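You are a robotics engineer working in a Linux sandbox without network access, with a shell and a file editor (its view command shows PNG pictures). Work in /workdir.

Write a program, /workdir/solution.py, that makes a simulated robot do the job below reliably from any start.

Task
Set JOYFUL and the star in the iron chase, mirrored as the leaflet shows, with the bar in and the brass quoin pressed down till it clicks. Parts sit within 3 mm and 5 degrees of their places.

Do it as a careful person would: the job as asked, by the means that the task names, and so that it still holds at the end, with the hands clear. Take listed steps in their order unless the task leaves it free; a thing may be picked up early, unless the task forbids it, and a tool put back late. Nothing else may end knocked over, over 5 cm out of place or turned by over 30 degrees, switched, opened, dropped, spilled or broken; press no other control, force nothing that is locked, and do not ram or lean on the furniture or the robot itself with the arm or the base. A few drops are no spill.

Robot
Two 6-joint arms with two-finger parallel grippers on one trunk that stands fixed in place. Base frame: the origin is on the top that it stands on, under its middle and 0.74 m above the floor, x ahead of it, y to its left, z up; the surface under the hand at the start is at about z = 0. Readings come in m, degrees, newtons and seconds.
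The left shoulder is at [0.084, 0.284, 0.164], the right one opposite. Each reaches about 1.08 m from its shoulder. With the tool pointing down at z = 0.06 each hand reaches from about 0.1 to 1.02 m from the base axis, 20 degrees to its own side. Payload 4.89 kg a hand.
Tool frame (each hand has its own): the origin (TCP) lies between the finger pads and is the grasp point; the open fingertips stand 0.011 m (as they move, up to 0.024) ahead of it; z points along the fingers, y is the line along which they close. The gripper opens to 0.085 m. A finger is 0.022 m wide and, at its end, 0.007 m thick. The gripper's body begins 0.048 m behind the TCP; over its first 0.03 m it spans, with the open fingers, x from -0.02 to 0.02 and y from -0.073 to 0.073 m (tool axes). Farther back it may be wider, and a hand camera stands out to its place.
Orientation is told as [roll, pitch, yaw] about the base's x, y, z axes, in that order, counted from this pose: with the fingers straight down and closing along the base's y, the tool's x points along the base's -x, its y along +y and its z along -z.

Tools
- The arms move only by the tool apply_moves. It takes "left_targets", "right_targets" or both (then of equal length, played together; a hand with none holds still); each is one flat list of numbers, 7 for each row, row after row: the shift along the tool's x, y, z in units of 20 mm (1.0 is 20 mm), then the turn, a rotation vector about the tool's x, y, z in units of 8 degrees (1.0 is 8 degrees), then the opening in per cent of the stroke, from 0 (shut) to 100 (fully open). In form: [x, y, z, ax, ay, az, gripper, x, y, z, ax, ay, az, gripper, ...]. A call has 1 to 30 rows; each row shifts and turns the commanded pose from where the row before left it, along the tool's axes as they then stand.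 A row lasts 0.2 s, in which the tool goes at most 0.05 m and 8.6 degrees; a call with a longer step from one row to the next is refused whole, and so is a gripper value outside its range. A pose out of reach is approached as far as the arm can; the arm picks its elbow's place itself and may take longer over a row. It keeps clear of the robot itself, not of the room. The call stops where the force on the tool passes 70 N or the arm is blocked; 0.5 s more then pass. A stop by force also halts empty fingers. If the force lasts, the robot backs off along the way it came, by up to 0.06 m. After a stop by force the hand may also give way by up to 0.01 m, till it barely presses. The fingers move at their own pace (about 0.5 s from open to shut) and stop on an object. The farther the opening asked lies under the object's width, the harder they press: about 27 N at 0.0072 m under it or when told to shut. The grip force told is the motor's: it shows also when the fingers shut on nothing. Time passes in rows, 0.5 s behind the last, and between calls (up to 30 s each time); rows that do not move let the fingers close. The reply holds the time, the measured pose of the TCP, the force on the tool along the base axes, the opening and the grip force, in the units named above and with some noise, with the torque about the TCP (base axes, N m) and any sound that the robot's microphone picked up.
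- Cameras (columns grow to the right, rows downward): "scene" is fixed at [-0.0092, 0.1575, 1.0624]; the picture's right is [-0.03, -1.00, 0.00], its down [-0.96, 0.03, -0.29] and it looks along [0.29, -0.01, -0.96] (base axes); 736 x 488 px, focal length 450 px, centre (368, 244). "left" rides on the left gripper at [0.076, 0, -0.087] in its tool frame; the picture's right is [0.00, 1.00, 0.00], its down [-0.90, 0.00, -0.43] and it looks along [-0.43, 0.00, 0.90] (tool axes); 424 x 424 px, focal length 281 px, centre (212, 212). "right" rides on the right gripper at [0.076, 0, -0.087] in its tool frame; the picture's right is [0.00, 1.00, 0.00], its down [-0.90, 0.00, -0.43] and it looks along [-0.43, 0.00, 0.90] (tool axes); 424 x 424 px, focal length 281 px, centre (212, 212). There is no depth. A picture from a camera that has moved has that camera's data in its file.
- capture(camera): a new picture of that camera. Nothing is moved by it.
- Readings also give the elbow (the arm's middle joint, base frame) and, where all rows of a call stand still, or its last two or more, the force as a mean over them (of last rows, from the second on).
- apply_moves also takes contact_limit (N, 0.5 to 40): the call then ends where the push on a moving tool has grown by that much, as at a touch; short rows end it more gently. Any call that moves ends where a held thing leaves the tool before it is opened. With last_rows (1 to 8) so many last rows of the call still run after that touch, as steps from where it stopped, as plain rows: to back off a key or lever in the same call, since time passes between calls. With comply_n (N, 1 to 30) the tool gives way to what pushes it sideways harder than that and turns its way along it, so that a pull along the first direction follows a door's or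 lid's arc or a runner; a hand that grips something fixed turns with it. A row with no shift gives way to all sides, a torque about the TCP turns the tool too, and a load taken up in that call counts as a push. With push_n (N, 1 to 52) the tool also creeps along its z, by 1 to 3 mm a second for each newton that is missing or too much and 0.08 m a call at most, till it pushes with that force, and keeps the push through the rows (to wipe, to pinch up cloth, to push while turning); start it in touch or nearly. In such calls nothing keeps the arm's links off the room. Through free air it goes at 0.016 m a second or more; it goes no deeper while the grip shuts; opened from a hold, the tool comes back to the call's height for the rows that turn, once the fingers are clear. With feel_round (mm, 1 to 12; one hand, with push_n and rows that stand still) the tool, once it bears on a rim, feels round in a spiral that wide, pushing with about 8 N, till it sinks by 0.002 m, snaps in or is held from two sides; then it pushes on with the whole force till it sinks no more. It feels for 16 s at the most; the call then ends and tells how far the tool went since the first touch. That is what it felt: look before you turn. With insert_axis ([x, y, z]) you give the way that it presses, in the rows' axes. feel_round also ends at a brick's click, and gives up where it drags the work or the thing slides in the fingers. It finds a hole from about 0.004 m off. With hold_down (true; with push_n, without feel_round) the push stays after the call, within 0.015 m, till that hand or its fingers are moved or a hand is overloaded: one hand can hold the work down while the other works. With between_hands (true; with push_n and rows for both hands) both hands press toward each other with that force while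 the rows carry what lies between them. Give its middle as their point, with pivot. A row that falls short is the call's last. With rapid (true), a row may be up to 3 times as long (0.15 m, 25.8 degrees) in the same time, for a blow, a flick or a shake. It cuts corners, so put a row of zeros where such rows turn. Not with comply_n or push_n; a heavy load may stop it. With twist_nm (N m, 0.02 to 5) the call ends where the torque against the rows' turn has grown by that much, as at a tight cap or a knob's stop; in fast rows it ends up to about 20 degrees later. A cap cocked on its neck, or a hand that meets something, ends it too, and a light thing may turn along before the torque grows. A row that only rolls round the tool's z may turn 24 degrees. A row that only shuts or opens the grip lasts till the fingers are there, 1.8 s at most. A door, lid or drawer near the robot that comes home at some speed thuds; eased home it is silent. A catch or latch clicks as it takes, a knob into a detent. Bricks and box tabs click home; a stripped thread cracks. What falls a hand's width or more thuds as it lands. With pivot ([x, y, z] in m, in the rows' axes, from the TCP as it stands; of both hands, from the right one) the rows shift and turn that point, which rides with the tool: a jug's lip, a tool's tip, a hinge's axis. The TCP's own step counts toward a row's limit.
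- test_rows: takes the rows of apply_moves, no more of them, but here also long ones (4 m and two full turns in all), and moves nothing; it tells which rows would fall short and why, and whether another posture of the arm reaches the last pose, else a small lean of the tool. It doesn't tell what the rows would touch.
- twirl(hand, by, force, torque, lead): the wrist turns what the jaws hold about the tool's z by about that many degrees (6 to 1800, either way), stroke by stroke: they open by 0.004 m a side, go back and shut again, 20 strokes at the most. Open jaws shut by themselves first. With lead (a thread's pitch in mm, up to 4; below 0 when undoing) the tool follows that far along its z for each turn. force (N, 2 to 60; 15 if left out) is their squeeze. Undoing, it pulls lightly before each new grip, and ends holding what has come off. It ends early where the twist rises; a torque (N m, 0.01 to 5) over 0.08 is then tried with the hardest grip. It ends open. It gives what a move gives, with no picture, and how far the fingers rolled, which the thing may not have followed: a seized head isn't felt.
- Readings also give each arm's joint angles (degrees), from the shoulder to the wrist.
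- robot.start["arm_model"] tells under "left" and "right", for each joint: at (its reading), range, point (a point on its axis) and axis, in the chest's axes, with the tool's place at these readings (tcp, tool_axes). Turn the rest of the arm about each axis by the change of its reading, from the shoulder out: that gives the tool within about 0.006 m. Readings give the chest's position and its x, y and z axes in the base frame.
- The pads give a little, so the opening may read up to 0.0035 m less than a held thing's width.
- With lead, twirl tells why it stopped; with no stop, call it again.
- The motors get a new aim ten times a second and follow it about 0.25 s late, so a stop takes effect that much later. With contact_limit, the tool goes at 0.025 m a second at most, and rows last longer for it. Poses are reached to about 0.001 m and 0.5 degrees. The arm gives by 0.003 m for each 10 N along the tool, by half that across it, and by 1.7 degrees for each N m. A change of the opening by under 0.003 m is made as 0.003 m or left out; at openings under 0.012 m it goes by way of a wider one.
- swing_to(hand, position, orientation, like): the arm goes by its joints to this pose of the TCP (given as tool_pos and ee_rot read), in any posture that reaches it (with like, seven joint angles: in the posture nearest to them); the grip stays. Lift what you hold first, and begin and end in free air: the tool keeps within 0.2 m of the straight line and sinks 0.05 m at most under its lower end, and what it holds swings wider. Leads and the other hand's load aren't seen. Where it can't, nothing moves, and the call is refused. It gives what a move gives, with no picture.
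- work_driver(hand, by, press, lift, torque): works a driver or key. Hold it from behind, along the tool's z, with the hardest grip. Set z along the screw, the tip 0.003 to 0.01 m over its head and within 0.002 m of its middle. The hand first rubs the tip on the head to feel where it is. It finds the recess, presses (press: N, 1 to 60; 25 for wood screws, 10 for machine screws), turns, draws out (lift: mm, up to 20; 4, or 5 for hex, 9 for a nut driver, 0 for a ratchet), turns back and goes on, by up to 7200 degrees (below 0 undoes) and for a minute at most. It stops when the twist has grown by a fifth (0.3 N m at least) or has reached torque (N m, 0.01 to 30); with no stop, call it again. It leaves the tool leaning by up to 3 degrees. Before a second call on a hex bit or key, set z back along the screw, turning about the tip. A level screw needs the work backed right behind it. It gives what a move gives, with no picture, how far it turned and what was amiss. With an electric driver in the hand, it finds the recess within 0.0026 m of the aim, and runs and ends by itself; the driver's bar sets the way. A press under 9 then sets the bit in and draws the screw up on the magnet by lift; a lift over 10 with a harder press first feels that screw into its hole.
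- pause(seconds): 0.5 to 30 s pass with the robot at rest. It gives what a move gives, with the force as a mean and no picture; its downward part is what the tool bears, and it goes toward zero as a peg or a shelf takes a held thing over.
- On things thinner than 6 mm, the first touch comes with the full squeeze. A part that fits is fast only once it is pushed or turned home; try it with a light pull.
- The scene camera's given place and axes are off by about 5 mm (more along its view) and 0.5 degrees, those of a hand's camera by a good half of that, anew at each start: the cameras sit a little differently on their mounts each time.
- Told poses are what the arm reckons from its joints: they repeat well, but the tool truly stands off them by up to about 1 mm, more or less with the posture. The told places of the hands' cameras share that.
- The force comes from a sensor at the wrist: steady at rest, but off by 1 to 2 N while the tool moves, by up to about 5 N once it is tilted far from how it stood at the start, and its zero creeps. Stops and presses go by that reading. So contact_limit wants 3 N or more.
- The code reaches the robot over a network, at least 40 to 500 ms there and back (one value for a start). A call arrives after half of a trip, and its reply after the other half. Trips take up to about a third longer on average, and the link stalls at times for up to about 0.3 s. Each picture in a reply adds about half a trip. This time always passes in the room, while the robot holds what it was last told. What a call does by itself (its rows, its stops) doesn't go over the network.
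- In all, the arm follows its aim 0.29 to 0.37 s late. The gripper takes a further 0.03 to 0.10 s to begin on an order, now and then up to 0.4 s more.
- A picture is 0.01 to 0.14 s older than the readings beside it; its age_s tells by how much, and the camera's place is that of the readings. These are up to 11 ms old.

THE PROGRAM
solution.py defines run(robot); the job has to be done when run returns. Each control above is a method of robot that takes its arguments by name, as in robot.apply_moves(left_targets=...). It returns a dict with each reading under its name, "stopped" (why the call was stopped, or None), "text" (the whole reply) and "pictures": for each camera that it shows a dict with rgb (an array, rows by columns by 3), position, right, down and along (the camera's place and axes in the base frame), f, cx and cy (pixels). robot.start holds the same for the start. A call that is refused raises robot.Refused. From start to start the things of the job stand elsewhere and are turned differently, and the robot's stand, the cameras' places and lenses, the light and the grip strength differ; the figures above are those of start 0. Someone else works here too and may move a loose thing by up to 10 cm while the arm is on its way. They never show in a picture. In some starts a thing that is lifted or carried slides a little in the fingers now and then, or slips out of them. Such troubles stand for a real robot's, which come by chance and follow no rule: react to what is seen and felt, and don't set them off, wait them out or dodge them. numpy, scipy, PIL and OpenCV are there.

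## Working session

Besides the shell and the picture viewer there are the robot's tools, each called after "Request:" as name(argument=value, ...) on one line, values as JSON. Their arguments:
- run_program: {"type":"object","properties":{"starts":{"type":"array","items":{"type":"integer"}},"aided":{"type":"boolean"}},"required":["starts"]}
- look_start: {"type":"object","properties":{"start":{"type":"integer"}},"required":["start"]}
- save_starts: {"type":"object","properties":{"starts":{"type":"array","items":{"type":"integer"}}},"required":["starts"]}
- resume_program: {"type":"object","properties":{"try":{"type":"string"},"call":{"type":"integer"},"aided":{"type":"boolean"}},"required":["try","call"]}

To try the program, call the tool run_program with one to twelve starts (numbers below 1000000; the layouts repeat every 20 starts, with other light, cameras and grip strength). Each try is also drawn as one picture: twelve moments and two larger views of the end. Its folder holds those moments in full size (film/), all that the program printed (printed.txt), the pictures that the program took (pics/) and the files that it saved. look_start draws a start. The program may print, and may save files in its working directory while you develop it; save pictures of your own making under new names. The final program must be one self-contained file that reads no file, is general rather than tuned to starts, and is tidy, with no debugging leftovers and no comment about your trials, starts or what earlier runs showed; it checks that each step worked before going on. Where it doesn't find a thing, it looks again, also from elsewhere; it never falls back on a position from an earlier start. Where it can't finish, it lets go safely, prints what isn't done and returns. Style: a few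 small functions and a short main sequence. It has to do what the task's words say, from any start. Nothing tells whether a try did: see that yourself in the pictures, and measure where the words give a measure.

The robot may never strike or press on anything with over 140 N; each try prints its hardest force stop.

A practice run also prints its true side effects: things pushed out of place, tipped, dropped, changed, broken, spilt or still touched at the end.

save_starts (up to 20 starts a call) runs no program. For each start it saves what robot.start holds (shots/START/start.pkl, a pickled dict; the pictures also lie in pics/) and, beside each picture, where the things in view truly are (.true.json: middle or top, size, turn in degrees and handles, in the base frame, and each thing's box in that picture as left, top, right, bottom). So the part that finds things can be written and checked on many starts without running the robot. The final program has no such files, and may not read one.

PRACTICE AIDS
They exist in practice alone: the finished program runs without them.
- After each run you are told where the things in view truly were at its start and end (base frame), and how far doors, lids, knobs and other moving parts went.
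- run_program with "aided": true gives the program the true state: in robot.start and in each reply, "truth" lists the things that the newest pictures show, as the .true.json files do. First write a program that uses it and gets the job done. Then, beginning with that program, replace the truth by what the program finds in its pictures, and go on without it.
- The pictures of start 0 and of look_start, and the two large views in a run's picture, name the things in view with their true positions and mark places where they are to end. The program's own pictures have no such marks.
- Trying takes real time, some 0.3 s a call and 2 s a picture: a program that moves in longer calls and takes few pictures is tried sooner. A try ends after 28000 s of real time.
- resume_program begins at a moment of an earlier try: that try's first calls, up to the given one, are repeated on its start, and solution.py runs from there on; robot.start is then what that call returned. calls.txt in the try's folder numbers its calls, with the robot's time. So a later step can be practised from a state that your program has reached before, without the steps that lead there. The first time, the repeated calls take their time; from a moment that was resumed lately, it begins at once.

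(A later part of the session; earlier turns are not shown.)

```bash
cd /workdir/dev; cat p3_track.py
```

```text
# ---------------------------------------------------------------- measuring in pictures

MAT_RED, MAT_BLUE = -0.33, -0.16
# How far, in pixels, an edge is looked for in each round of a fit from a rough guess.
WIDE_SEARCH = (6, 4, 3, 2, 1.5)
# How far along the bar its ends are looked for.
SLIDES = np.arange(-60, 61.)


def camera_pose(picture):
    axes = np.array([picture['right'], picture['down'], picture['along']]).T
    return pose(np.array(picture['position']) * 1000,
                Rotation.from_matrix(axes).as_rotvec(degrees=True))


def sample(image, pixels):
    flat = np.clip(pixels.reshape(-1, pixels.shape[-2], 2), -9, 9999).astype(np.float32)
    values = cv2.remap(image, flat, None, cv2.INTER_LINEAR, borderMode=cv2.BORDER_REPLICATE)
    return values.reshape(pixels.shape[:-1] + image.shape[2:])


class View:
    """A picture with the place of its camera, and the hand that it was taken from.

    Red and blue are told as logarithms of their ratio to green, freed of the camera's colour cast.
    """

    def __init__(self, picture, camera, hand=None):
        self.rgb = np.asarray(picture['rgb'], np.float32)
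        self.light = (self.rgb / 255) ** 2.2
        self.tone = np.log(cv2.GaussianBlur(self.rgb, (0, 0), 0.6) + 8)
        self.red, self.blue = (self.tone[..., i] - self.tone[..., 1] for i in (0, 2))
        mat = (self.red < -0.13) & (self.blue < -0.02) & (self.tone[..., 1] > 3.9)
        if mat.mean() > 0.02:
            self.red -= np.median(self.red[mat]) - MAT_RED
            self.blue -= np.median(self.blue[mat]) - MAT_BLUE
        self.focal, self.centre = picture['f'], np.array([picture['cx'], picture['cy']]) - 0.5
        self.pose, self.hand = camera, hand

    @property
    def eye(self):
        return self.pose[:3, 3]

    def project(self, points):
        local = (points - self.eye) @ self.pose[:3, :3]
        return local[..., :2] / np.maximum(local[..., 2:], 1) * self.focal + self.centre

    def onto(self, pixels, height):
        """Where the lines of sight through these pixels meet the level at this height."""
        flat = (np.asarray(pixels, float) - self.centre) / self.focal
        rays = rotate(self.pose, np.concatenate([flat, np.ones_like(flat[..., :1])], -1))
        drop = np.minimum(rays[..., 2:], -0.05)
        return self.eye + rays * (np.asarray(height)[..., None] - self.eye[2]) / drop

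    def frames(self, pixels, margin=4):
        return ((pixels > margin) & (pixels < np.array(self.rgb.shape[1::-1]) - margin)).all(-1)

    def shows(self, points, things):
        """Which points lie in the picture and behind none of the things."""
        seen = self.frames(self.project(points))
        for thing in things:
            inverse = np.linalg.inv(thing.pose)
            eye, local = place(inverse, self.eye), place(inverse, points)
            for box in thing.boxes:
                seen &= ~box_blocks(eye, local, box)
        return seen

    def cover(self, things, grow=0):
        """Mask of the pixels that the things' boxes take up."""
        mask = np.zeros(self.red.shape, np.uint8)
        for thing in things:
            for box in thing.boxes:
                points = place(thing.pose, box_skin(box, np.ptp(box, axis=0).max() / 3))
                points = points[(points - self.eye) @ self.pose[:3, 2] > 15]
                if len(points):
                    hull = cv2.convexHull(np.int32(self.project(points) + 0.5))
                    cv2.fillConvexPoly(mask, hull, 1)
        return cv2.dilate(mask, np.ones((2 * grow + 1,) * 2)) > 0

    def edges_of(self, thing, frame):
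        """Points, pixels and normals of a thing's edges, and which of them stand out clearly."""
        points = place(frame, thing.edges[:, 0])
        along, first, second = (rotate(frame, thing.edges[:, i]) for i in (1, 2, 3))
        sight = unit(self.eye - points)
        facing = np.array([np.sum(sight * first, -1), np.sum(sight * second, -1)])
        clear = np.where(thing.edges[:, 4].any(1), (facing[0] > 0) & (facing[1] > 0.3),
                         (facing.max(0) > 0.12) & (np.abs(facing - 0.05) > 0.07).all(0))
        pixels = self.project(points)
        normals = unit(self.project(points + along * 0.1) - pixels)[..., ::-1] * (1, -1)
        return points, pixels, normals, clear


def match_edges(view, thing, radius, hiding):
    """Looks across each visible edge sample for the picture's edge.

    Gives the points, their normals in the picture, how far off the edge was found, and a weight.
    """
    points, pixels, normals, clear = view.edges_of(thing, thing.pose)
    others = [other for other in hiding if other is not thing]
    if thing.name != 'hand':
        clear &= view.shows(points, [thing] if len(thing.boxes) > 1 else [])
        for side in (-1, 1):
            clear &= view.shows(points + side * rotate(view.pose, normals @ np.eye(2, 3)), others)
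    if not clear.any():
        return points[clear], normals[clear], np.zeros(0), np.zeros(0)
    points, pixels, normals = points[clear], pixels[clear], normals[clear]
    brighter = view.project(points + rotate(thing.pose, thing.edges[clear, 4])) - pixels
    sign = np.sign(np.sum(brighter * normals, 1))
    steps = np.arange(-radius - 2.5, radius + 2.6, 0.5)
    across = pixels[:, None] + steps[:, None] * normals[:, None]
    tangents = normals[:, None, ::-1] * (1, -1)
    profile = np.mean([sample(view.light, across + t * tangents) for t in np.arange(-1.5, 2)], 0)
    slope = cv2.filter2D(profile, -1, np.array([[-0.1, -0.4, -0.5, 0, 0.5, 0.4, 0.1]]))
    strength = np.linalg.norm(slope, axis=2) * (slope[..., 1] * sign[:, None] >= 0)
    middle = strength[:, 4:-4]
    peaks = middle * ((middle >= strength[:, 3:-5]) & (middle > strength[:, 5:-3]))
    best = (peaks * np.exp(-0.5 * (steps[4:-4] / radius) ** 2)).argmax(1) + 4
    rows = np.arange(len(best))
    before, peak, after = (strength[rows, best + i] for i in (-1, 0, 1))
    offsets = steps[best] + 0.25 * (before - after) / np.minimum(before - 2 * peak + after, -1e-9)
    contrast = peaks[rows, best - 4] / (np.linalg.norm(profile[rows, best], axis=1) + 0.03)
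    return points, normals, offsets, np.clip((contrast - 0.08) / 0.4, 0, 1)


def steps_along(view, points, things):
    """How sharply the picture changes at each point of a line, and its pixels between two points.

    The change is below 0 where the picture is smooth, and 0 where the line is hidden.
    """
    seen = np.convolve(view.shows(points, things), np.ones(5), 'same') == 5
    pixels = view.project(points)
    way = np.gradient(pixels, axis=0)
    scale = np.linalg.norm(way, axis=1)
    reach = unit(way) * np.maximum(1.2, 0.7 * scale)[:, None]
    change = sample(view.tone, pixels + reach) - sample(view.tone, pixels - reach)
    return seen * (0.7 - 1 / (1 + np.linalg.norm(change, axis=1) / 0.25)), scale


def end_signs(views, bar, hiding):
    """How much speaks for each end of the bar being off by each of the SLIDES.

    The long edges fit wherever the bar lies along its length. An end shows as a step in the
    picture, with none between it and the middle.
    """
    along, signs = np.arange(-155, 156.), np.tile(-0.003 * np.abs(SLIDES), (2, 1))
    others = [other for other in hiding if other is not bar]
    for view in views:
        eye = place(np.linalg.inv(bar.pose), view.eye) * (1, 0, 1)
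        points = place(bar.pose, eye / np.abs(eye / bar.half).max() + along[:, None] * Y)
        steps, scale = steps_along(view, points, [view.hand] + others)
        for end, side in enumerate((-1, 1)):
            beyond = side * (along - SLIDES[:, None]) - bar.half[1]
            inner = (beyond * scale < -4) & (side * along > 20)
            signs[end] += (beyond == 0) @ steps
            signs[end] -= inner @ (np.maximum(steps, 0) * np.minimum(scale, 2) / 3)
    return signs


def slid_to_ends(views, part, hiding):
    """The pose of a part. That of the bar is slid along it to where its ends show."""
    if part.name != 'bar':
        return part.pose
    return part.pose @ pose(SLIDES[end_signs(views, part, hiding).sum(0).argmax()] * Y)


def ends_off(views, thing, hiding):
    """For the bar, how far the worse of its ends shows from where its pose puts it."""
    if thing.name != 'bar':
        return 0
    return np.abs(SLIDES[end_signs(views, thing, hiding).argmax(1)]).max()


def leverage(view, points, normals, frame, axes):
    """How far edges move in the picture for each mm and degree that the frame is nudged."""
    local = (points - view.eye) @ view.pose[:3, :3]
    depth = local[:, 2:]
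    pull = np.c_[normals, -np.sum(normals * local[:, :2], 1) / depth[:, 0]] * view.focal / depth
    pull = rotate(view.pose, pull)
    return np.c_[pull @ axes, np.radians(np.cross(points - frame[:3, 3], pull) @ axes)]


def robust_step(levers, offsets, weights, so_far, spread, radius):
    """The nudge that best explains the offsets, given how far off the start is likely to be."""
    stiffness, step = (0.6 / np.asarray(spread, float)) ** 2, np.zeros(len(spread))
    for scale in (1, 0.7, 0.5, 0.35, 0.25, 0.25):
        trust = weights / (1 + ((offsets - levers @ step) / (scale * radius)) ** 2) ** 1.5
        step = np.linalg.solve(levers.T @ (levers * trust[:, None]) + np.diag(stiffness),
                               levers.T @ (trust * offsets) - stiffness * so_far)
    return step


def track(thing, views, spread, hiding=(), axes=BASE_AXES, radii=(4, 3, 2, 1.5, 1.5), riders=()):
    """Refines a thing's pose by its edges and by those of the things that ride along with it.

    Gives the share of the edges that fit, and their number.
    """
    start, moved = thing.pose, np.zeros(6)
    for radius in radii:
        rows = []
        for view, each in product(views, [thing, *riders]):
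            in_front = [view.hand, *hiding]
            points, normals, offsets, weights = match_edges(view, each, radius, in_front)
            rows.append(np.c_[leverage(view, points, normals, thing.pose, axes), offsets, weights])
        rows = np.concatenate(rows)
        moved += robust_step(rows[:, :6], rows[:, 6], rows[:, 7], moved, spread, radius)
        before, thing.pose = thing.pose, nudged(start, moved, axes)
        for rider in riders:
            rider.pose = thing.pose @ between(before, rider.pose)
    fits = np.minimum(3 * rows[:, 7], 1) * np.exp(-(rows[:, 6] / 0.9) ** 2)
    return fits.sum() / max(len(fits), 1), len(fits)


def fit_mount(views, chase, told):
    """Where a hand's camera truly sits, from views of the chase and of the open fingers."""
    start, moved = chase.pose, np.zeros(12)
    for radius in (24, 18, 12, 9, 6, 5, 5, 4, 3, 2, 1.5, 1.5):
        rows = []
        for view in views:
            for thing, weight in ((chase, 0.06), (view.hand, radius < 6)):
                points, normals, offsets, weights = match_edges(view, thing, radius, [view.hand])
                of_chase = leverage(view, points, normals, chase.pose, BASE_AXES) * (thing is chase)
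                of_camera = -leverage(view, points, normals, view.pose, view.pose[:3, :3])
                rows.append(np.c_[of_chase, of_camera, offsets, weights * weight, weights])
        rows = np.concatenate(rows)
        moved += robust_step(rows[:, :12], rows[:, 12], rows[:, 13], moved,
                             (6, 6, 1, 0.05, 0.05, 2, 3, 3, 5, 0.3, 0.3, 0.3), radius)
        chase.pose, mount = nudged(start, moved[:6]), told @ pose(moved[6:9], moved[9:])
        for view in views:
            view.pose = view.hand.pose @ mount
    fits = np.abs(rows[rows[:, 14] > 0.5, 12]) < 0.8
    return mount, fits.sum() / max(len(fits), 80 * len(views))


def squared(hold):
    """A part's pose in the tool's frame once the pads have centred it and turned it flat."""
    face = hold[:3, np.abs(hold[1, :3]).argmax()]
    face = face * np.sign(face[1])
    return nudged(hold, np.r_[-hold[1, 3] * Y, turn_onto(face, Y)])


def fit_in_hand(view, part, hiding):
    """Refines the pose of a held part, which may have slid between the pads. Gives the fit."""
    start, axes = part.pose, view.hand.pose[:3, :3]
    fit, count = track(part, [view], (1, 0.05, 0.1, 0.02, 0.1, 0.05), hiding, axes)
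    fits = [(fit * (count > 15) + 0.06, part.pose)]
    for x, z, turn in sorted(product((0, -4, 4), (0, 4), (0, -12, 12)), key=np.count_nonzero):
        part.pose = nudged(start, (x, 0, z, 0, turn, 0), axes)
        fit, count = track(part, [view], (2, 0.05, 1, 0.02, 3, 0.05), hiding, axes, WIDE_SEARCH)
        slid = np.linalg.norm((part.pose - start)[:3, 3])
        fits.append((fit * (count > 15) - 0.015 * slid, part.pose))
        if max(fit for fit, _ in fits) > 0.65:
            break
    note('   fits', np.array([f for f, _ in fits]), 'free', between(view.hand.pose, fits[1][1])[:3, 3] - between(view.hand.pose, start)[:3, 3])
    fit, part.pose = max(fits, key=lambda item: item[0])
    return fit
```

```bash
cd /workdir/dev; cat p4_find.py
```

```text
# ---------------------------------------------------------------- finding things

COLOURS = {
    'mat': lambda red, blue: (red < -0.13) & (blue < -0.05) & (blue > red - 0.1),
    'ink': lambda red, blue: (red + blue > 0.3) & (red > 0.3),
    'paper': lambda red, blue: (abs(red) < 0.12) & (blue > -0.14),
    'wood': lambda red, blue: (red > -0.03) & (red + blue < 0.1) & (blue < -0.08) & (blue > -1),
    'brown': lambda red, blue: (red > 0.15) & (abs(red + blue - 0.17) < 0.3),
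    'brass': lambda red, blue: (red > -0.25) & (red < 0.03 - 0.45 * blue) & (blue < -0.1),
}
# How far off a first guess may be, in mm and degrees, for a tilted, a flat and a seated part.
TILTED, FLAT = (8, 8, 4, 6, 6, 8), (8, 8, 0.05, 0.05, 0.05, 8)
SEATED = (0.2, 0.2, 0.01, 0.01, 0.01, 0.2)
QUARTER_TURNS = pose(turn=Rotation.create_group('O').as_rotvec(degrees=True))


def coloured(view, name):
    return COLOURS[name](view.red, view.blue)


def blobs(mask, least):
    """The pixels of each patch of the mask, largest first."""
    _, labels = cv2.connectedComponents(mask.astype(np.uint8))
    sizes = np.bincount(labels.ravel())
    return [np.argwhere(labels == i)[:, ::-1]
            for i in np.argsort(-sizes) if i and sizes[i] >= least]


def mat_points(view):
    """Points of the largest green patch in a view, and of those that fit on one mat with it."""
    mask = cv2.morphologyEx(coloured(view, 'mat').astype(np.uint8), cv2.MORPH_OPEN, np.ones((3, 3)))
    points = np.zeros((0, 3))
    for pixels in blobs(mask, 150):
        patch = view.onto(pixels, BOARD[2])
        if 50 < patch[:, 0].mean() < 700 and abs(patch[:, 1].mean()) < 600:
            joined = np.r_[points, patch]
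            size = np.sort(cv2.minAreaRect(np.float32(joined[:, :2]))[1])
            if not len(points) or (size < np.multiply(BOARD[:2], 1.06)).all():
                points = joined
    return points


def mat_middle(view):
    """The middle of what shows of the mat, or None."""
    points = mat_points(view)
    return np.percentile(points, [2, 98], axis=0).mean(0) if len(points) else None


def rectangles(view, size, height, middle, allowed, count=4):
    """Poses of the likeliest level rectangles of this size and height, by their four edges."""
    scale, found = (view.eye[2] - height) / view.focal * 1.2, []
    cells = int(min(800 / scale, 480))
    half = np.round(np.array(size) / 2 / scale).astype(int)
    square = np.float32([(0, 0), (cells, 0), (cells, cells), (0, cells)])
    layers = np.dstack([view.tone, allowed.astype(np.float32)])
    sum_of_colours = np.array([[1., 1, 1, 0]])
    for yaw in np.arange(0, 180, min(7.5, 200 * scale / max(size))):
        plan = pose((*middle[:2], height), yaw * Z) @ pose(-cells * scale / 2 * (X + Y))
        world = place(plan, square @ np.eye(2, 3) * scale)
        local = (world - view.eye) @ view.pose[:3, :3]
        pixels = local[:, :2] / local[:, 2:] * view.focal + view.centre
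        flat = cv2.warpPerspective(layers, cv2.getPerspectiveTransform(np.float32(pixels), square),
                                   (cells, cells))
        slopes = [np.sqrt(cv2.transform(cv2.Sobel(flat, -1, 1 - i, i) ** 2, sum_of_colours))
                  for i in (0, 1)]
        score = flat[..., 3].copy()
        for i in (0, 1):
            firm = np.maximum(slopes[i] - 1.5 * slopes[1 - i], 0)
            firm = cv2.dilate(firm / (firm + 0.6), np.ones((3, 3)))
            firm = cv2.blur(firm, (1, 2 * half[1] - 1) if i == 0 else (2 * half[0] - 1, 1))
            score *= np.roll(firm, half[i], 1 - i) * np.roll(firm, -half[i], 1 - i)
        for _ in range(count):
            _, best, _, cell = cv2.minMaxLoc(score)
            found.append((best, plan @ pose((cell[0] * scale, cell[1] * scale, 0))))
            cv2.circle(score, cell, int(half.min()) + 3, 0, -1)
    kept = []
    for _, frame in sorted(found, key=lambda item: -item[0]):
        if all(np.linalg.norm(frame[:3, 3] - other[:3, 3]) > 8 for other in kept):
            kept.append(frame)
    return kept[:count]


def mark_match(view, part, frames):
    """How well the marks on a part's top agree with the picture, for each of these poses."""
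    if part.colour == 'wood':
        signal = view.red + view.blue
    else:
        green = view.rgb[..., 1]
        signal = (cv2.medianBlur(np.uint8(green), 9) - green) / (green + 8)
    values = sample(signal, view.project(place(frames, part.top)))
    return unit(values - values.mean(-1, keepdims=True)) @ part.marks


def facing(view, frames):
    """How squarely the tops of things at these poses face the camera."""
    return np.sum(unit(view.eye - frames[..., :3, 3]) * frames[..., :3, 2], -1)


def likeness(views, part):
    """From 0 to 1, how well the colour and the marks in the pictures suit a part at its pose.

    The marks are judged from near by where that is possible.
    """
    core = box_skin([-part.half * 0.7, part.half * 0.7], 6)
    points = place(part.pose, np.r_[core, part.top[::3]])
    colour, ink, near_marks, far_marks = 0, 0, [], []
    for view in views:
        pixels = view.project(points[view.shows(points, [view.hand])])
        if len(pixels) > len(points) / 3:
            red, blue = sample(view.red, pixels), sample(view.blue, pixels)
            inked = COLOURS['ink'](red, blue) & (part.colour == 'wood')
            glare = (sample(view.rgb, pixels)[:, 1] > 225) & (part.colour == 'brass')
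            colour = max(colour, 1.25 * np.mean(COLOURS[part.colour](red, blue) | inked | glare))
            ink = max(ink, inked.mean())
            if part.marks is not None and facing(view, part.pose) > 0.25:
                match = mark_match(view, part, part.pose) / (0.85 if part.colour == 'wood' else 0.5)
                if np.linalg.norm(view.eye - part.pose[:3, 3]) < 260:
                    near_marks.append(match)
                else:
                    far_marks.append(max(match, 0.9 * (part.colour == 'brass')))
    marks = near_marks or far_marks
    unseen = 1 if part.marks is None else 0.8 * max(0, 1 - 3 * ink)
    return min(colour, 1) * (np.clip(max(marks), 0.3, 1) if marks else unseen)


def is_flat(frame):
    return np.abs(frame[2, :3]).max() > 0.9995


def laid(view, part, bed, turns, point, pixel):
    """Poses of a part, turned as given and lying on a bed, with this point of it at a pixel."""
    frames = bed @ turns
    offsets = rotate(frames, [point])[:, 0]
    heights = bed[2, 3] - place(turns, corners(part.boxes[0]))[..., 2].min(-1) + offsets[:, 2]
    frames[:, :3, 3] = view.onto(np.tile(pixel, (len(turns), 1)), heights) - offsets
    return frames


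class Scene:
    """What is known of the things on the table. A pose of None means that the thing is lost."""

    def __init__(self):
        self.parts, self.chase = make_parts(), make_chase()
        x, y, z = np.divide(BOARD, 2)
        self.board = Thing('board', [[(-x, -y, -2 * z), (x, y, 0)]])
        self.leaflet = Thing('leaflet', [[(-2, -215, -20), (150, 215, 300)]])
        self.table = Thing('table', STAND_BOXES, at=np.eye(4))
        self.bare_mat, self.doubtful = None, []

    def solids(self, but=None):
        things = [self.table, self.board, self.leaflet, self.chase, *self.parts]
        return [thing for thing in things if thing.pose is not None and thing is not but]

    def hiding(self):
        return [thing for thing in (self.chase, *self.parts) if thing.pose is not None]

    def loose(self):
        """The parts that are still to be set, in their order."""
        return [part for part in self.parts if part.seat is None]

    def forget_loose(self):
        for part in self.loose():
            part.pose = None

    def lying(self):
        """The loose parts whose poses are known."""
        return [part for part in self.loose() if part.pose is not None]

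    def covered(self, part):
        """Whether a loose part lies on or over this one."""
        return distance_to(self.lying(), place(part.pose, part.top) + 10 * Z).min() < 10

    def on_chase(self, part):
        """Whether a part reaches over the inside of the chase."""
        points = place(between(self.chase.pose, part.pose), part.skin)
        return (np.abs(points[:, :2]) < (INNER_X, INNER_Y)).all(1).any()

    def is_stale(self):
        """Whether the part due next is lost, or a set part that was covered can be checked now."""
        return (any(part.pose is None for part in self.loose()[:1])
                or not all(map(self.covered, self.doubtful)))

    def level(self, points):
        """Height of the top of whatever is known to lie under these points."""
        height = np.zeros(np.shape(points)[:-1])
        for thing in [self.board] + self.hiding():
            inverse = np.linalg.inv(thing.pose)
            feet = place(inverse, points * (1, 1, 0))
            for box in thing.boxes:
                ends = [(corner - feet) / (inverse[:3, 2] + 1e-9) for corner in box]
                enter, leave = np.minimum(*ends).max(-1), np.maximum(*ends).min(-1)
                height = np.maximum(height, leave * (leave > enter))
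        return height

    def clearance(self, points, but=None):
        """How far each point is from the nearest known thing."""
        return distance_to(self.solids(but), points)

    def open_ground(self, view):
        """Mask of the pixels in which a lost part may show."""
        pixels = np.dstack(np.indices(view.red.shape)[::-1])
        spots = place(np.linalg.inv(self.board.pose), view.onto(pixels, 15))
        near = (np.abs(spots[..., 0]) < 260) & (np.abs(spots[..., 1]) < 420)
        known = [part for part in self.parts if part.pose is not None and part not in self.doubtful]
        taken = view.cover([view.hand], 1) | view.cover(known) | self.on_leaflet(view, pixels)
        return near & ~taken

    def on_leaflet(self, view, pixels):
        if self.leaflet.pose is None:
            return np.zeros(pixels.shape[:2], bool)
        spots = place(np.linalg.inv(self.leaflet.pose), view.onto(pixels, 25))
        return (spots[..., 0] > -10) & (np.abs(spots[..., 1]) < 215 + spots[..., 0])

    def find_board(self, view):
        """Fits a rectangle to the green mat. Tells whether all of the board is in the view."""
        points = mat_points(view)
        if not len(points):
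            return False
        centre, size, yaw = cv2.minAreaRect(np.float32(points[:, :2]))
        yaw = (yaw + 90 * (size[0] > size[1]) + 90) % 180 - 90
        whole = np.allclose(sorted(size), BOARD[:2], rtol=0.06)
        if whole:
            self.board.pose, self.bare_mat = pose((*centre, BOARD[2]), yaw * Z), points
        return whole

    def find_leaflet(self, view):
        """Fits a line to where the table gives way to the paper, beyond the board."""
        x, y = np.meshgrid(np.arange(100, 330.), np.arange(-420, 421, 4.))
        points = place(self.board.pose, np.dstack([x, y, np.full_like(x, -BOARD[2])]))
        paper = coloured(view, 'paper') & ~view.cover([view.hand], 2) & (view.tone[..., 1] > 4.2)
        pixels = view.project(points)
        paper = (sample(paper.astype(np.float32), pixels) > 0.5) & view.frames(pixels)
        paper = cv2.morphologyEx(paper.astype(np.uint8), cv2.MORPH_OPEN, np.ones((2, 3))) > 0
        foot = points[np.arange(len(x)), paper.argmax(1)][paper.any(1)]
        lines = [(foot[:, 0] + foot[:, 1] * np.tan(np.radians(yaw)), yaw)
                 for yaw in np.arange(-25, 25, 0.5)]
        votes = [(abs(xs - x0) < 3, x0, yaw) for xs, yaw in lines for x0 in xs[::3]]
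        if not votes:
            return False
        on_line, x0, yaw = max(votes, key=lambda vote: vote[0].sum())
        line = pose((x0, 0, 0), yaw * Z)
        along = place(np.linalg.inv(line), foot[on_line])[:, 1]
        self.leaflet.pose = line @ pose((0, (along.min() + along.max()) / 2, 0), LEAFLET_LEAN * Y)
        may_reach = LEAFLET_WIDTH - np.ptp(along) / 2
        self.leaflet.boxes[0] = [(-2, -may_reach, -20), (150, may_reach, 300)]
        return np.ptp(along) > 200

    def find_chase(self, view):
        """Tries the rectangles on the board that have the size of the chase, either way round."""
        pixels = np.dstack(np.indices(view.red.shape)[::-1])
        spots = place(np.linalg.inv(self.board.pose), view.onto(pixels, 20))
        allowed = (np.abs(spots[..., :2]) < np.add(BOARD[:2], 100) / 2).all(-1)
        top, tried = BOARD[2] + PLATE + WALL_TOP, []
        for size in ((2 * INNER_X, 2 * INNER_Y), (2 * (INNER_X + WALL), 2 * (INNER_Y + WALL))):
            for frame, half_turn in product(
                    rectangles(view, size, top, self.board.pose[:3, 3], allowed, 2), (0, 180)):
                self.chase.pose = frame @ pose(-WALL_TOP * Z, half_turn * Z)
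                fit, count = track(self.chase, [view], (6, 6, 4, 0.01, 0.01, 3), radii=WIDE_SEARCH)
                tried.append((fit * (count > 60), self.chase.pose))
        fit, frame = max(tried, key=lambda item: item[0])
        self.chase.pose = self.on_board(frame, view) if fit > 0.45 else None
        return fit > 0.45

    def on_board(self, frame, view):
        """The pose of the chase, slid along the line of sight to where it stands on the board."""
        return pose(view.onto(view.project(frame[:3, 3]), BOARD[2] + PLATE), heading(frame) * Z)

    def beds(self, middle, size):
        """Tilts and heights at which something of this size may lie around a level pose."""
        grid = box_skin([np.r_[-size / 2, 0], np.r_[size / 2, 0]], 4)
        levels = self.level(place(middle, grid))
        flat = [pose(levels.max() * Z), pose(levels.min() * Z)]
        if np.ptp(levels) < 1:
            return flat[:1]
        slope = rotate(middle, np.linalg.lstsq(grid, levels - levels.mean(), rcond=None)[0])
        steepness = np.clip(np.degrees(np.arctan(np.linalg.norm(slope))), 3, 35)
        return flat + [pose((levels.min() + levels.max()) / 2 * Z, unit(np.cross(slope, Z)) * tilt)
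                       for tilt in (steepness, 22)]

    def borne(self, part, frame):
        """Whether a part at a level pose has something under it on all sides of its middle."""
        points = place(frame, part.skin)
        on_foot = points[:, 2] < points[:, 2].min() + 2
        borne = part.skin[on_foot & (self.level(points) > points[:, 2] - 3)]
        return len(borne) > 0 and ((borne.min(0) < 4) & (borne.max(0) > -4)).sum() > 1

    def settle(self, views, part, frame):
        """Fits a lying part from this guess on. Gives how sure that is, the part and its pose."""
        part.pose, spread, hiding = frame, FLAT if is_flat(frame) else TILTED, self.hiding()
        views = views[:1] + [view for view in views[1:]
                             if view.shows(frame[None, :3, 3], [view.hand])[0]]
        track(part, views[:1], spread, hiding, radii=(5, 3, 2))
        fit, count = track(part, views, spread, hiding, radii=(3, 2, 1.5))
        score = fit * likeness(views, part) * min(1, count / 25)
        frame, part.pose = part.pose, None
        odds = 0.93 if spread is TILTED else 1 if self.borne(part, frame) else 0.65
        fits = [(score * odds * (1 if frame[2, 2] > -0.7 else 0.85), part, frame)]
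        if spread is TILTED and fits[0][0] > 0.3:
            fits.append(self.settle(views, part, self.flattened(part, frame)))
        return max(fits, key=lambda fit: fit[0])

    def flattened(self, part, frame):
        """A tilted pose of a part, laid flat on what is under its middle."""
        axis = np.abs(frame[2, :3]).argmax()
        up = frame[:3, axis] * np.sign(frame[2, axis])
        drop = frame[2, 3] - self.level(frame[None, :3, 3])[0] - part.half[axis]
        return nudged(frame, np.r_[-drop * Z, turn_onto(up, Z)])

    def by_glyph(self, views, blocks):
        """Fits for the patches of red in the first view."""
        view, yaws = views[0], pose(turn=np.arange(0, 360, 10)[:, None] * Z)
        least = 50 * (view.focal / view.eye[2]) ** 2
        for pixels in blobs(coloured(view, 'ink') & self.open_ground(view), least)[:12]:
            guesses, pixel = [], pixels.mean(0)
            beds = self.beds(pose(view.onto(pixel, 30)), np.array([40, 40]))
            for block, bed, stance in product(blocks, beds, pose(turn=UPRIGHT + ON_A_SIDE)):
                middle = np.average(block.top, 0, block.marks - block.marks.min())
                frames = laid(view, block, bed, yaws @ stance, middle, pixel)
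                scores = mark_match(view, block, frames) * (facing(view, frames) > 0.25)
                peaks = (scores > np.roll(scores, 1)) & (scores >= np.roll(scores, -1))
                guesses += [(scores[i] + 0.05 * stance[2, 2], block, frames[i])
                            for i in np.flatnonzero(peaks)]
            guesses.sort(key=lambda guess: -guess[0])
            for score, block, frame in guesses[:3 + 4 * len(beds)]:
                if score > max(0.5, guesses[0][0] - 0.2):
                    yield self.settle(views, block, frame)

    def by_outline(self, views, part, rolls):
        """Fits for rectangles in the first view that match the part in one of these stances."""
        view, middle = views[0], views[0].onto(views[0].centre, 0)
        allowed = self.open_ground(view) & coloured(view, part.colour)
        allowed = cv2.morphologyEx(allowed.astype(np.uint8), cv2.MORPH_CLOSE, np.ones((5, 5)))
        for stance in pose(turn=rolls):
            size = np.abs(stance[:3, :3]) @ part.size
            for frame in rectangles(view, size[:2], size[2] + 6, middle, allowed):
                turns = pose(turn=np.add((0, 180), heading(frame))[:, None] * Z) @ stance
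                for bed in self.beds(frame, size[:2] + 4):
                    for guess in laid(view, part, bed, turns[:1 + (part.colour == 'wood')],
                                      stance[2, :3] * size[2] / 2, view.project(frame[:3, 3])):
                        yield self.settle(views, part, guess)

    def by_place(self, views, bar):
        """Fits for the bar in the chase, where the row beside it outshines its outline."""
        for back in (0, 4, 8):
            fit = self.settle(views, bar, self.chase.pose @ shifted(place_in_chase(bar), -back * X))
            if in_place(bar, between(self.chase.pose, fit[2])):
                yield fit

    def accept(self, fits, least):
        """Gives each lost part the pose that fits best, unless something else is there."""
        for score, part, frame in sorted(fits, key=lambda fit: -fit[0]):
            core = place(frame, box_skin([4 - part.half, part.half - 4], 8))
            if score > least and part.pose is None and self.clearance(core).min() > 0:
                part.pose, seat = frame, between(self.chase.pose, frame)
                part.seat = seat if in_place(part, seat) else None
                note('found', part.name, '%.2f' % score, frame[:3, 3].round(), '%.0f/%.0f' % (heading(frame), angle(frame[:3, 2], Z)), part.seat is not None)

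    def find_parts(self, views):
        """Looks for lost parts that show their face, and for the one due next in any stance."""
        orders = [views[i:] + views[:i] for i in range(len(views))]
        for part in self.loose()[:1]:
            if part.name == 'bar':
                self.accept(self.by_place(views, part), 0.4)
        for least, order in product((0.7, 0.5), orders):
            lost = [part for part in self.parts if part.pose is None]
            if any(part.colour == 'wood' for part in lost):
                self.accept(self.by_glyph(order, [p for p in lost if p.colour == 'wood']), least)
            for part in lost:
                if part.colour != 'wood':
                    turns = UPRIGHT + [90 * Y] * (part.name == 'bar')
                    self.accept(self.by_outline(order, part, turns), least)
        for part in self.loose()[:1]:
            if part.pose is None:
                self.accept([fit for order in orders
                             for fit in self.by_outline(order, part, ON_A_SIDE + FACE_DOWN)], 0.35)

    def confirm(self, views, part):
        """Refines the pose of a lying part from near by. Tells whether it is there at all.

        The part may turn out to lie in another way that has much the same outline.
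        """
        start = part.pose
        score, _, frame = self.settle(views, part, start)
        fits = [(score + 0.12, part, frame)]
        for turn in QUARTER_TURNS if score < 0.7 else ():
            growth = np.abs(turn[:3, :3]) @ part.half - part.half
            if np.abs(growth).max() < 2.1:
                other = shifted(start @ turn, np.abs(start[2, :3]) @ growth * Z)
                fits.append(self.settle(views, part, other))
        self.accept(fits, 0.5)
        return part.pose is not None

    def follow_chase(self, views):
        """Refines the pose of the chase, and then the seats of the parts that are set in it."""
        hiding = self.hiding()
        riders = [part for part in self.parts if part.seat is not None]
        fit, count = track(self.chase, views, (1.5, 1.5, 0.01, 0.01, 0.01, 1), hiding,
                           radii=WIDE_SEARCH, riders=riders)
        note('chase fit %.2f' % fit, count, self.chase.pose[:3, 3], '%.2f' % heading(self.chase.pose))
        found = fit > 0.35 and count > 30
        for part in riders if found else ():
            fit, count = track(part, views, SEATED, hiding, radii=(2, 1.5))
            if fit > 0.5 and count > 25:
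                part.seat = between(self.chase.pose, part.pose)
            part.pose = self.chase.pose @ part.seat
        return found

    def check_seat(self, views, part, least=0.4):
        """Tells whether a part lies flat in its place in the chase, and notes just where."""
        if part.seat is None:
            turns = between(self.chase.pose @ alike(part), part.pose)
            turn = alike(part)[np.linalg.norm(turn_of(turns), axis=1).argmin()]
            part.pose = self.chase.pose @ place_in_chase(part) @ turn
        hiding = self.hiding()
        proud = 1.5 if part.name == 'quoin' else 0.01
        fit, count = track(part, views, (2, 2, proud, 0.01, 0.01, 2), hiding, radii=(4, 3, 2, 1.5))
        seat, score = between(self.chase.pose, part.pose), fit * likeness(views, part)
        free_fit, _ = track(part, views, (2, 2, 2, 4, 4, 2), hiding)
        note('SEAT', part.name, 'fit %.2f score %.2f' % (fit, score), count, (seat - place_in_chase(part))[:3, 3], 'free %.2f' % free_fit, (between(self.chase.pose, part.pose) - place_in_chase(part))[:3, 3], '%.1f' % angle(part.pose[:3, 2], Z))
        good = score > least and count > 15 and fit > free_fit - 0.25 and in_place(part, seat)
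        part.seat = seat if good else part.seat
        part.pose = None if part.seat is None else self.chase.pose @ part.seat
        return good

    def review(self, views, older):
        """Finds board and chase again, checks the parts that are set and looks for the others."""
        self.find_board(views[0])
        before = self.chase.pose
        if not self.follow_chase(views) and not self.find_chase(views[0]):
            self.chase.pose = before
        seated = [part for part in self.parts if part.seat is not None]
        for part in self.parts:
            part.pose = self.chase.pose @ part.seat if part in seated else None
        self.doubtful = [part for part in seated if not self.check_seat(views, part, 0.7)]
        self.find_parts(views + older)
        covered = list(filter(self.covered, self.doubtful))
        gone = [part for part in self.doubtful
                if part not in covered and not self.check_seat(views, part)]
        self.doubtful = covered
        for part in gone:
            part.seat = part.pose = None
        if gone:
            self.find_parts(views + older)
```

```bash
cd /workdir/dev; cat p5_arm.py p6_plan.py
```

```text
# ---------------------------------------------------------------- the arms

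OPEN = 85


def pointing(at, yaw=0, pitch=0):
    """Tool pose with the fingers down, pitched and then turned about the vertical."""
    return pose(at, yaw * Z) @ pose(turn=(180 + pitch) * Y)


class Arm:
    """One arm with its gripper and camera."""

    def __init__(self, robot, side):
        self.robot, self.side, self.outward = robot, side, 1 if side == 'left' else -1
        self.shoulder = 1000 * np.add(robot.start['arm_model'][side]['point'][0],
                                      robot.start['chest position'])
        self.clicked = False
        self.read(robot.start)
        self.aim, self.opening = self.tool, OPEN
        self.mount = between(self.tool, camera_pose(robot.start['pictures'][side]))
        self.measured = False
        self.parking = pointing((560, self.outward * 286, 450))
        self.other_arm = [(10, -self.outward * 215, 100), (155, -self.outward * 490, 660)]

    def read(self, reply):
        """Takes in the readings of a reply, and listens for the click of the quoin."""
        turn = Rotation.from_euler('xyz', reply[self.side + '_ee_rot'], degrees=True)
        self.tool = pose(np.multiply(reply[self.side + '_tool_pos'], 1000),
                         turn.as_rotvec(degrees=True)) @ pointing((0, 0, 0))
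        self.gap = reply[self.side + '_finger_gap'] * 1000
        self.force, self.reply = np.array(reply[self.side + '_contact_force']), reply
        heard = [line for line in reply['text'].splitlines() if line.startswith('heard')]
        self.clicked |= any(word in line for line in heard for word in ('snap', 'click'))
        if heard: note('HEARD', heard)

    def look(self):
        """A view from the hand's camera, once the arm has come to rest."""
        self.read(self.robot.pause(seconds=0.5))
        if differ(self.aim, self.tool, 2, 2):
            self.aim = self.tool
        picture = self.robot.capture(camera=self.side)['pictures'][self.side]
        return View(picture, self.tool @ self.mount, make_hand(self.gap, self.tool))

    def wrist(self, at, along):
        """For a tool at this point and direction: wrist, wrist's axis and normal of the arm."""
        centre = at - 242 * along
        x, y, _ = centre - self.shoulder
        pan = np.arctan2(y, x) + self.outward * np.arcsin(134 / max(np.hypot(x, y), 134))
        across = np.array([-np.sin(pan), np.cos(pan), 0])
        return centre, unit(np.cross(across, along)), across

    def roll(self, tool):
        """How far the last joint is turned at this pose of the tool."""
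        _, axis, _ = self.wrist(tool[:3, 3], tool[:3, 2])
        return np.degrees(np.arctan2(-axis @ tool[:3, 1], axis @ tool[:3, 0]))

    def wrist_joints(self, tool):
        """Points in the wrist's housings, or None where the arm cannot hold this pose well."""
        centre, axis, across = self.wrist(tool[:3, 3], tool[:3, 2])
        elbow_side = centre + 100 * axis + self.outward * 134 * across
        if (np.linalg.norm((centre - self.shoulder)[:2]) < 190 or abs(self.roll(tool)) > 168
                or not 160 < np.linalg.norm(elbow_side - self.shoulder) < 795
                or abs(across @ tool[:3, 2]) > 0.9):
            return None
        return np.array([centre, centre + 100 * axis, elbow_side, centre + 70 * tool[:3, 2]])

    def path(self, start, goal, step=40, bow=0):
        """Poses along a line, with the last joint going the way that its range allows."""
        rolls = self.roll(start), self.roll(goal)
        count = int(1 + max((np.linalg.norm(goal[:3, 3] - start[:3, 3]) + 3 * abs(bow)) / step,
                            (abs(rolls[1] - rolls[0]) + angle(start[:3, 2], goal[:3, 2])) / 8))
        while True:
            poses = []
            for share in np.linspace(0, 1, count + 1):
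                frame = shifted(start + (goal - start) * share, 4 * share * (1 - share) * bow * X)
                along = unit(frame[:3, 2])
                _, axis, _ = self.wrist(frame[:3, 3], along)
                x = rotate(pose(turn=along * np.interp(share, (0, 1), rolls)), axis)
                frame[:3, :3] = np.c_[x, np.cross(along, x), along]
                poses.append(frame)
            poses = np.array(poses)
            turns = np.linalg.norm(turn_of(between(poses[:-1], poses[1:])), axis=1)
            if turns.max() < 8.3 or count > 90:
                return list(poses[1:])
            count += 1 + count // 8

    def rows(self, poses):
        """The robot's rows of steps that lead from the present aim through the poses."""
        steps = between(np.array([self.aim] + poses[:-1]), np.array(poses))
        opening = np.full(len(poses), self.opening / OPEN * 100)
        rows = np.c_[steps[:, :3, 3] / 20, turn_of(steps) / 8, opening]
        return {self.side + '_targets': rows.ravel().tolist()}

    def reaches(self, poses):
        """Whether the robot itself finds these poses, taken in turn, in reach."""
        sparse = poses[::-1][::1 + len(poses) // 29][::-1]
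        try:
            return 'fall short' not in self.robot.test_rows(**self.rows(sparse))['text']
        except self.robot.Refused:
            return False

    def play(self, poses, **options):
        """Goes through the poses, one to a row. Tells whether it got there unhindered."""
        for first in range(0, len(poses), 30):
            chunk = poses[first:first + 30]
            try:
                self.read(self.robot.apply_moves(**self.rows(chunk), **options))
            except self.robot.Refused as refusal:
                raise Trouble(f'a move was refused: {refusal}')
            self.aim = chunk[-1]
            if self.reply['stopped'] or differ(self.aim, self.tool, 5, 3):
                note('SHORT', between(self.aim, self.tool)[:3, 3], self.force, self.reply['stopped'] or [l for l in self.reply['text'].split('\n') if not l.startswith(('left', 'right', 'chest', 'time'))])
                self.aim = self.tool
                return False
        return True

    def move(self, goal, step=40, rest=0, **options):
        return self.play(self.path(self.aim, goal, step) + [goal] * rest, **options)

    def steer(self, goal, step=4, **options):
        """Moves as near to a pose as the motors' steps of 1 mm and half a degree allow."""
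        turn, shift = turn_of(goal @ np.linalg.inv(self.tool)), (goal - self.tool)[:3, 3]
        change = np.r_[np.round(shift), np.round(2 * turn) / 2 * (np.abs(turn) > 0.6)]
        return self.move(nudged(self.aim, change), step, 1, **options)

    def push(self, force, by=0 * X):
        """Bears down with a force while it shifts. Tells whether the hand kept its height."""
        kept = self.play([shifted(self.aim, by * i / 8) for i in range(1, 9)], push_n=force)
        self.aim = self.tool
        return kept

    def grip(self, opening):
        self.opening = float(np.clip(opening, 0, OPEN))
        self.play([self.aim])


# ---------------------------------------------------------------- planning

# A way to hold a part: its pose in the tool's frame and its width between the pads.
Grasp = namedtuple('Grasp', 'hold width cost')
Transfer = namedtuple('Transfer', 'arm grasp opening goal')
# How far back the hand begins an approach, and how high it lifts a part before it carries it.
APPROACH, HOVER = 45, 32
# How far ahead of the trunk both hands can lean furthest in every direction.
HANDY_REACH = 310


@lru_cache(None)
def hand_skin(gap):
    """Points on the hand in the tool's frame, and the margin that each is to keep."""
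    boxes = make_hand(gap).boxes + WRIST_BOXES
    points = np.concatenate([box_skin(box, 4 if box[1][2] > 0 else 14) for box in boxes])
    return points, np.clip((tip_ahead(gap) - 20 - points[:, 2]) / 8, 0, 10)


def breadth(part, hold):
    """How much room a part that is held in this way takes between the pads."""
    return np.abs(hold[1, :3]) @ np.ptp(part.skin, axis=0)


@lru_cache(None)
def grasps(part, loose):
    """Ways to hold a part by two opposite faces, square on or aslant, by the rim or deeply.

    Loose ones take it far off its middle, or with the pads askew to its faces.
    """
    found = []
    for axis, sign, turn in product(np.flatnonzero(part.size < 60), (1, -1), range(0, 360, 15)):
        y = sign * BASE_AXES[axis]
        z = rotate(pose(turn=turn * y), BASE_AXES[axis - 1])
        x, ways_in = np.cross(y, z), part.half / (np.abs(z) + 1e-9)
        middle, entered = ways_in.min(), ways_in.argmin()
        aside = np.diag(part.size)[3 - axis - entered] / 4.5 if loose else 2.5 * x
        depths = ((min(middle, 20), 0), (7, 1), (5, 2))[:2 if loose else 3]
        for (depth, cost), shift, skew in product(depths, (0, 1, -1),
                                                  (0, 10, -10, 20, -20) if loose else (0,)):
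            tool, ahead = np.eye(4), depth - middle - tip_ahead(part.size[axis])
            tool[:3] = np.c_[x, y, z, ahead * z + shift * aside]
            hold = nudged(np.linalg.inv(tool), (0, 0, 0, skew, 0, 0))
            cost += np.linalg.norm(shift * aside) / 8 + abs(skew) / 4
            found.append(Grasp(hold, breadth(part, hold), cost))
    return found


def backed(tool, by):
    return tool @ pose(-by * Z)


def raised(tool, height):
    return shifted(tool, max(0, height - tool[2, 3]) * Z)


class Planner:
    """Finds grasps, free spots and ways among the things of a scene."""

    def __init__(self, scene):
        self.scene, self.setbacks, self.dice = scene, 0, np.random.default_rng(0)

    def room(self, arm, tool, gaps, part=None):
        """How much room the hand has at a pose with these openings; below 0 it cannot be there."""
        joints = arm.wrist_joints(tool)
        if joints is None:
            return -1
        points, margins = map(np.concatenate, zip(*[hand_skin(round(gap)) for gap in gaps]))
        points = np.r_[place(tool, points), joints]
        distances = np.minimum(self.scene.clearance(points, part),
                               box_distance(points, arm.other_arm))
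        return (distances - np.r_[margins, 72, 72, 72, 55]).min()

    def way(self, arm, start, goal, gap, part=None, hold=None):
        """Poses that lead up, across and down to the goal, as low as is free, or None."""
        def free(tool):
            return self.room(arm, tool, [gap], part) > 3 and (
                hold is None or self.scene.clearance(place(tool @ hold, part.skin), part).min() > 5)

        step = 35 if hold is None else 18
        for height, bow in product((0, 90, 115, 160, 230, 320, 400), (0, 50, -50, 120, -120)):
            first, last = raised(start, height), raised(goal, height)
            across = arm.path(first, last, step, bow)
            if len(across) < 90 and all(map(free, across[::-1])):
                up = arm.path(start, first, step) + [first] * 2 if first[2, 3] > start[2, 3] else []
                down = [last] * 2 + arm.path(last, goal, step) if last[2, 3] > goal[2, 3] else []
                return up + across + down
        return None

    def spots(self, part, count=3):
        """The roomiest places on the board, where a part can be put down for a new grip."""
        grid = np.array(list(product(range(-60, 81, 20), range(-220, 221, 20), [200.])))
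        points, found = place(self.scene.board.pose, grid), []
        taken = np.concatenate([place(thing.pose, box_skin(thing.boxes[0], 10))
                                for thing in self.scene.hiding() if thing is not part])
        space = np.linalg.norm(points[:, None, :2] - taken[:, :2], axis=2).min(1)
        bare = np.array([np.sum(np.linalg.norm((self.scene.bare_mat - point)[:, :2], axis=1) < 30)
                         for point in points])
        score = (np.minimum(space, 65) + 80 * bare / bare.max()
                 - np.abs(points[:, 0] - HANDY_REACH) / 8 - np.abs(points[:, 1]) / 20)
        for point in points[np.argsort(-score)]:
            if len(found) < count and all(np.linalg.norm(point - other) > 50 for other in found):
                found.append(point)
        return [point * (1, 1, 0) + BOARD[2] * Z for point in found]

    def rests(self, part, rolls):
        """Poses on free spots in which a part is so many rolls from face up."""
        turns = pose(turn=stances(part)[rolls])
        for spot, stance, yaw in product(self.spots(part), turns, (0, 180, 90, -90)):
            frame = pose(spot, (heading(self.scene.board.pose) + yaw) * Z) @ stance
            frame = shifted(frame, -rotate(frame, part.skin)[:, 2].min() * Z)
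            points = place(frame, part.skin)
            handy = abs(frame[0, 2]) < 0.5 or part.name == 'bar'
            if (handy and self.scene.level(points).min() > 1
                    and self.scene.clearance(points + 8 * Z, part).min() > 7):
                yield frame

    def slide(self, part):
        """The shortest free shift along the board that gets a part well clear of the others."""
        others = [thing for thing in self.scene.hiding() if thing is not part]
        others.append(self.scene.leaflet)
        points, middle = place(part.pose, part.skin[::3]) + 2 * Z, part.pose[None, :3, 3]
        least = min(0, self.scene.clearance(points, part).min()) - 1.5
        wanted = distance_to(others, middle)[0] + 25
        for length, yaw in product(range(30, 141, 10), range(0, 360, 15)):
            step = rotate(pose(turn=(heading(self.scene.chase.pose) + yaw) * Z), length * X)
            if distance_to(others, middle + step)[0] > wanted and all(
                    self.scene.clearance(points + share * step, part).min() > least
                    for share in np.linspace(0, 1, length // 8)):
                return step
        return None

    def transfers(self, arm, part, goals, loose):
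        """Ways for an arm to take a part to one of the goals, the better ones first.

        After repeated setbacks the order is stirred up, so that other ways get their turn.
        """
        options, found, openings = [], [], {}
        along = np.array([grasp.hold[2, :3] for grasp in grasps(part, loose)])
        for goal in goals:
            leans = np.array([angle(rotate(frame, along), -Z) for frame in (part.pose, goal)])
            for i in np.flatnonzero(leans.max(0) < 65):
                grasp = grasps(part, loose)[i]
                stir = 3 * max(0, self.setbacks - 1) * self.dice.random()
                options.append((grasp.cost + leans[:, i].sum() / 15 + stir, i, grasp, goal))
        for cost, i, grasp, goal in sorted(options, key=lambda option: option[0]):
            while found and found[0][0] < cost:
                yield found.pop(0)[1]
            tool, end = (frame @ np.linalg.inv(grasp.hold) for frame in (part.pose, goal))
            if i not in openings:
                openings[i] = self.opening(arm, tool, grasp.width, part)
            opening, room = openings[i]
            end_room = room > 0.5 and self.room(arm, end, [grasp.width], part)
            if end_room > 0.3:
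                cost += max(0, 4 - room) + max(0, 2 - end_room) + (grasp.width + 14 - opening) / 6
                cost += abs(arm.roll(tool) - arm.roll(end)) / 300
                cost += max(0, abs(arm.roll(end)) - 140) / 15
                found.append((cost, Transfer(arm, grasp, opening, goal)))
                found.sort(key=lambda item: item[0])
        yield from (transfer for _, transfer in found)

    def opening(self, arm, tool, width, part):
        """How wide the fingers can come down around a part, and the room that they then have."""
        for opening in (width + 14, width + 10, width + 7):
            room = self.room(arm, tool, [opening], part)
            if room > 3:
                break
        return opening, min(room, self.room(arm, tool, [width], part))
```

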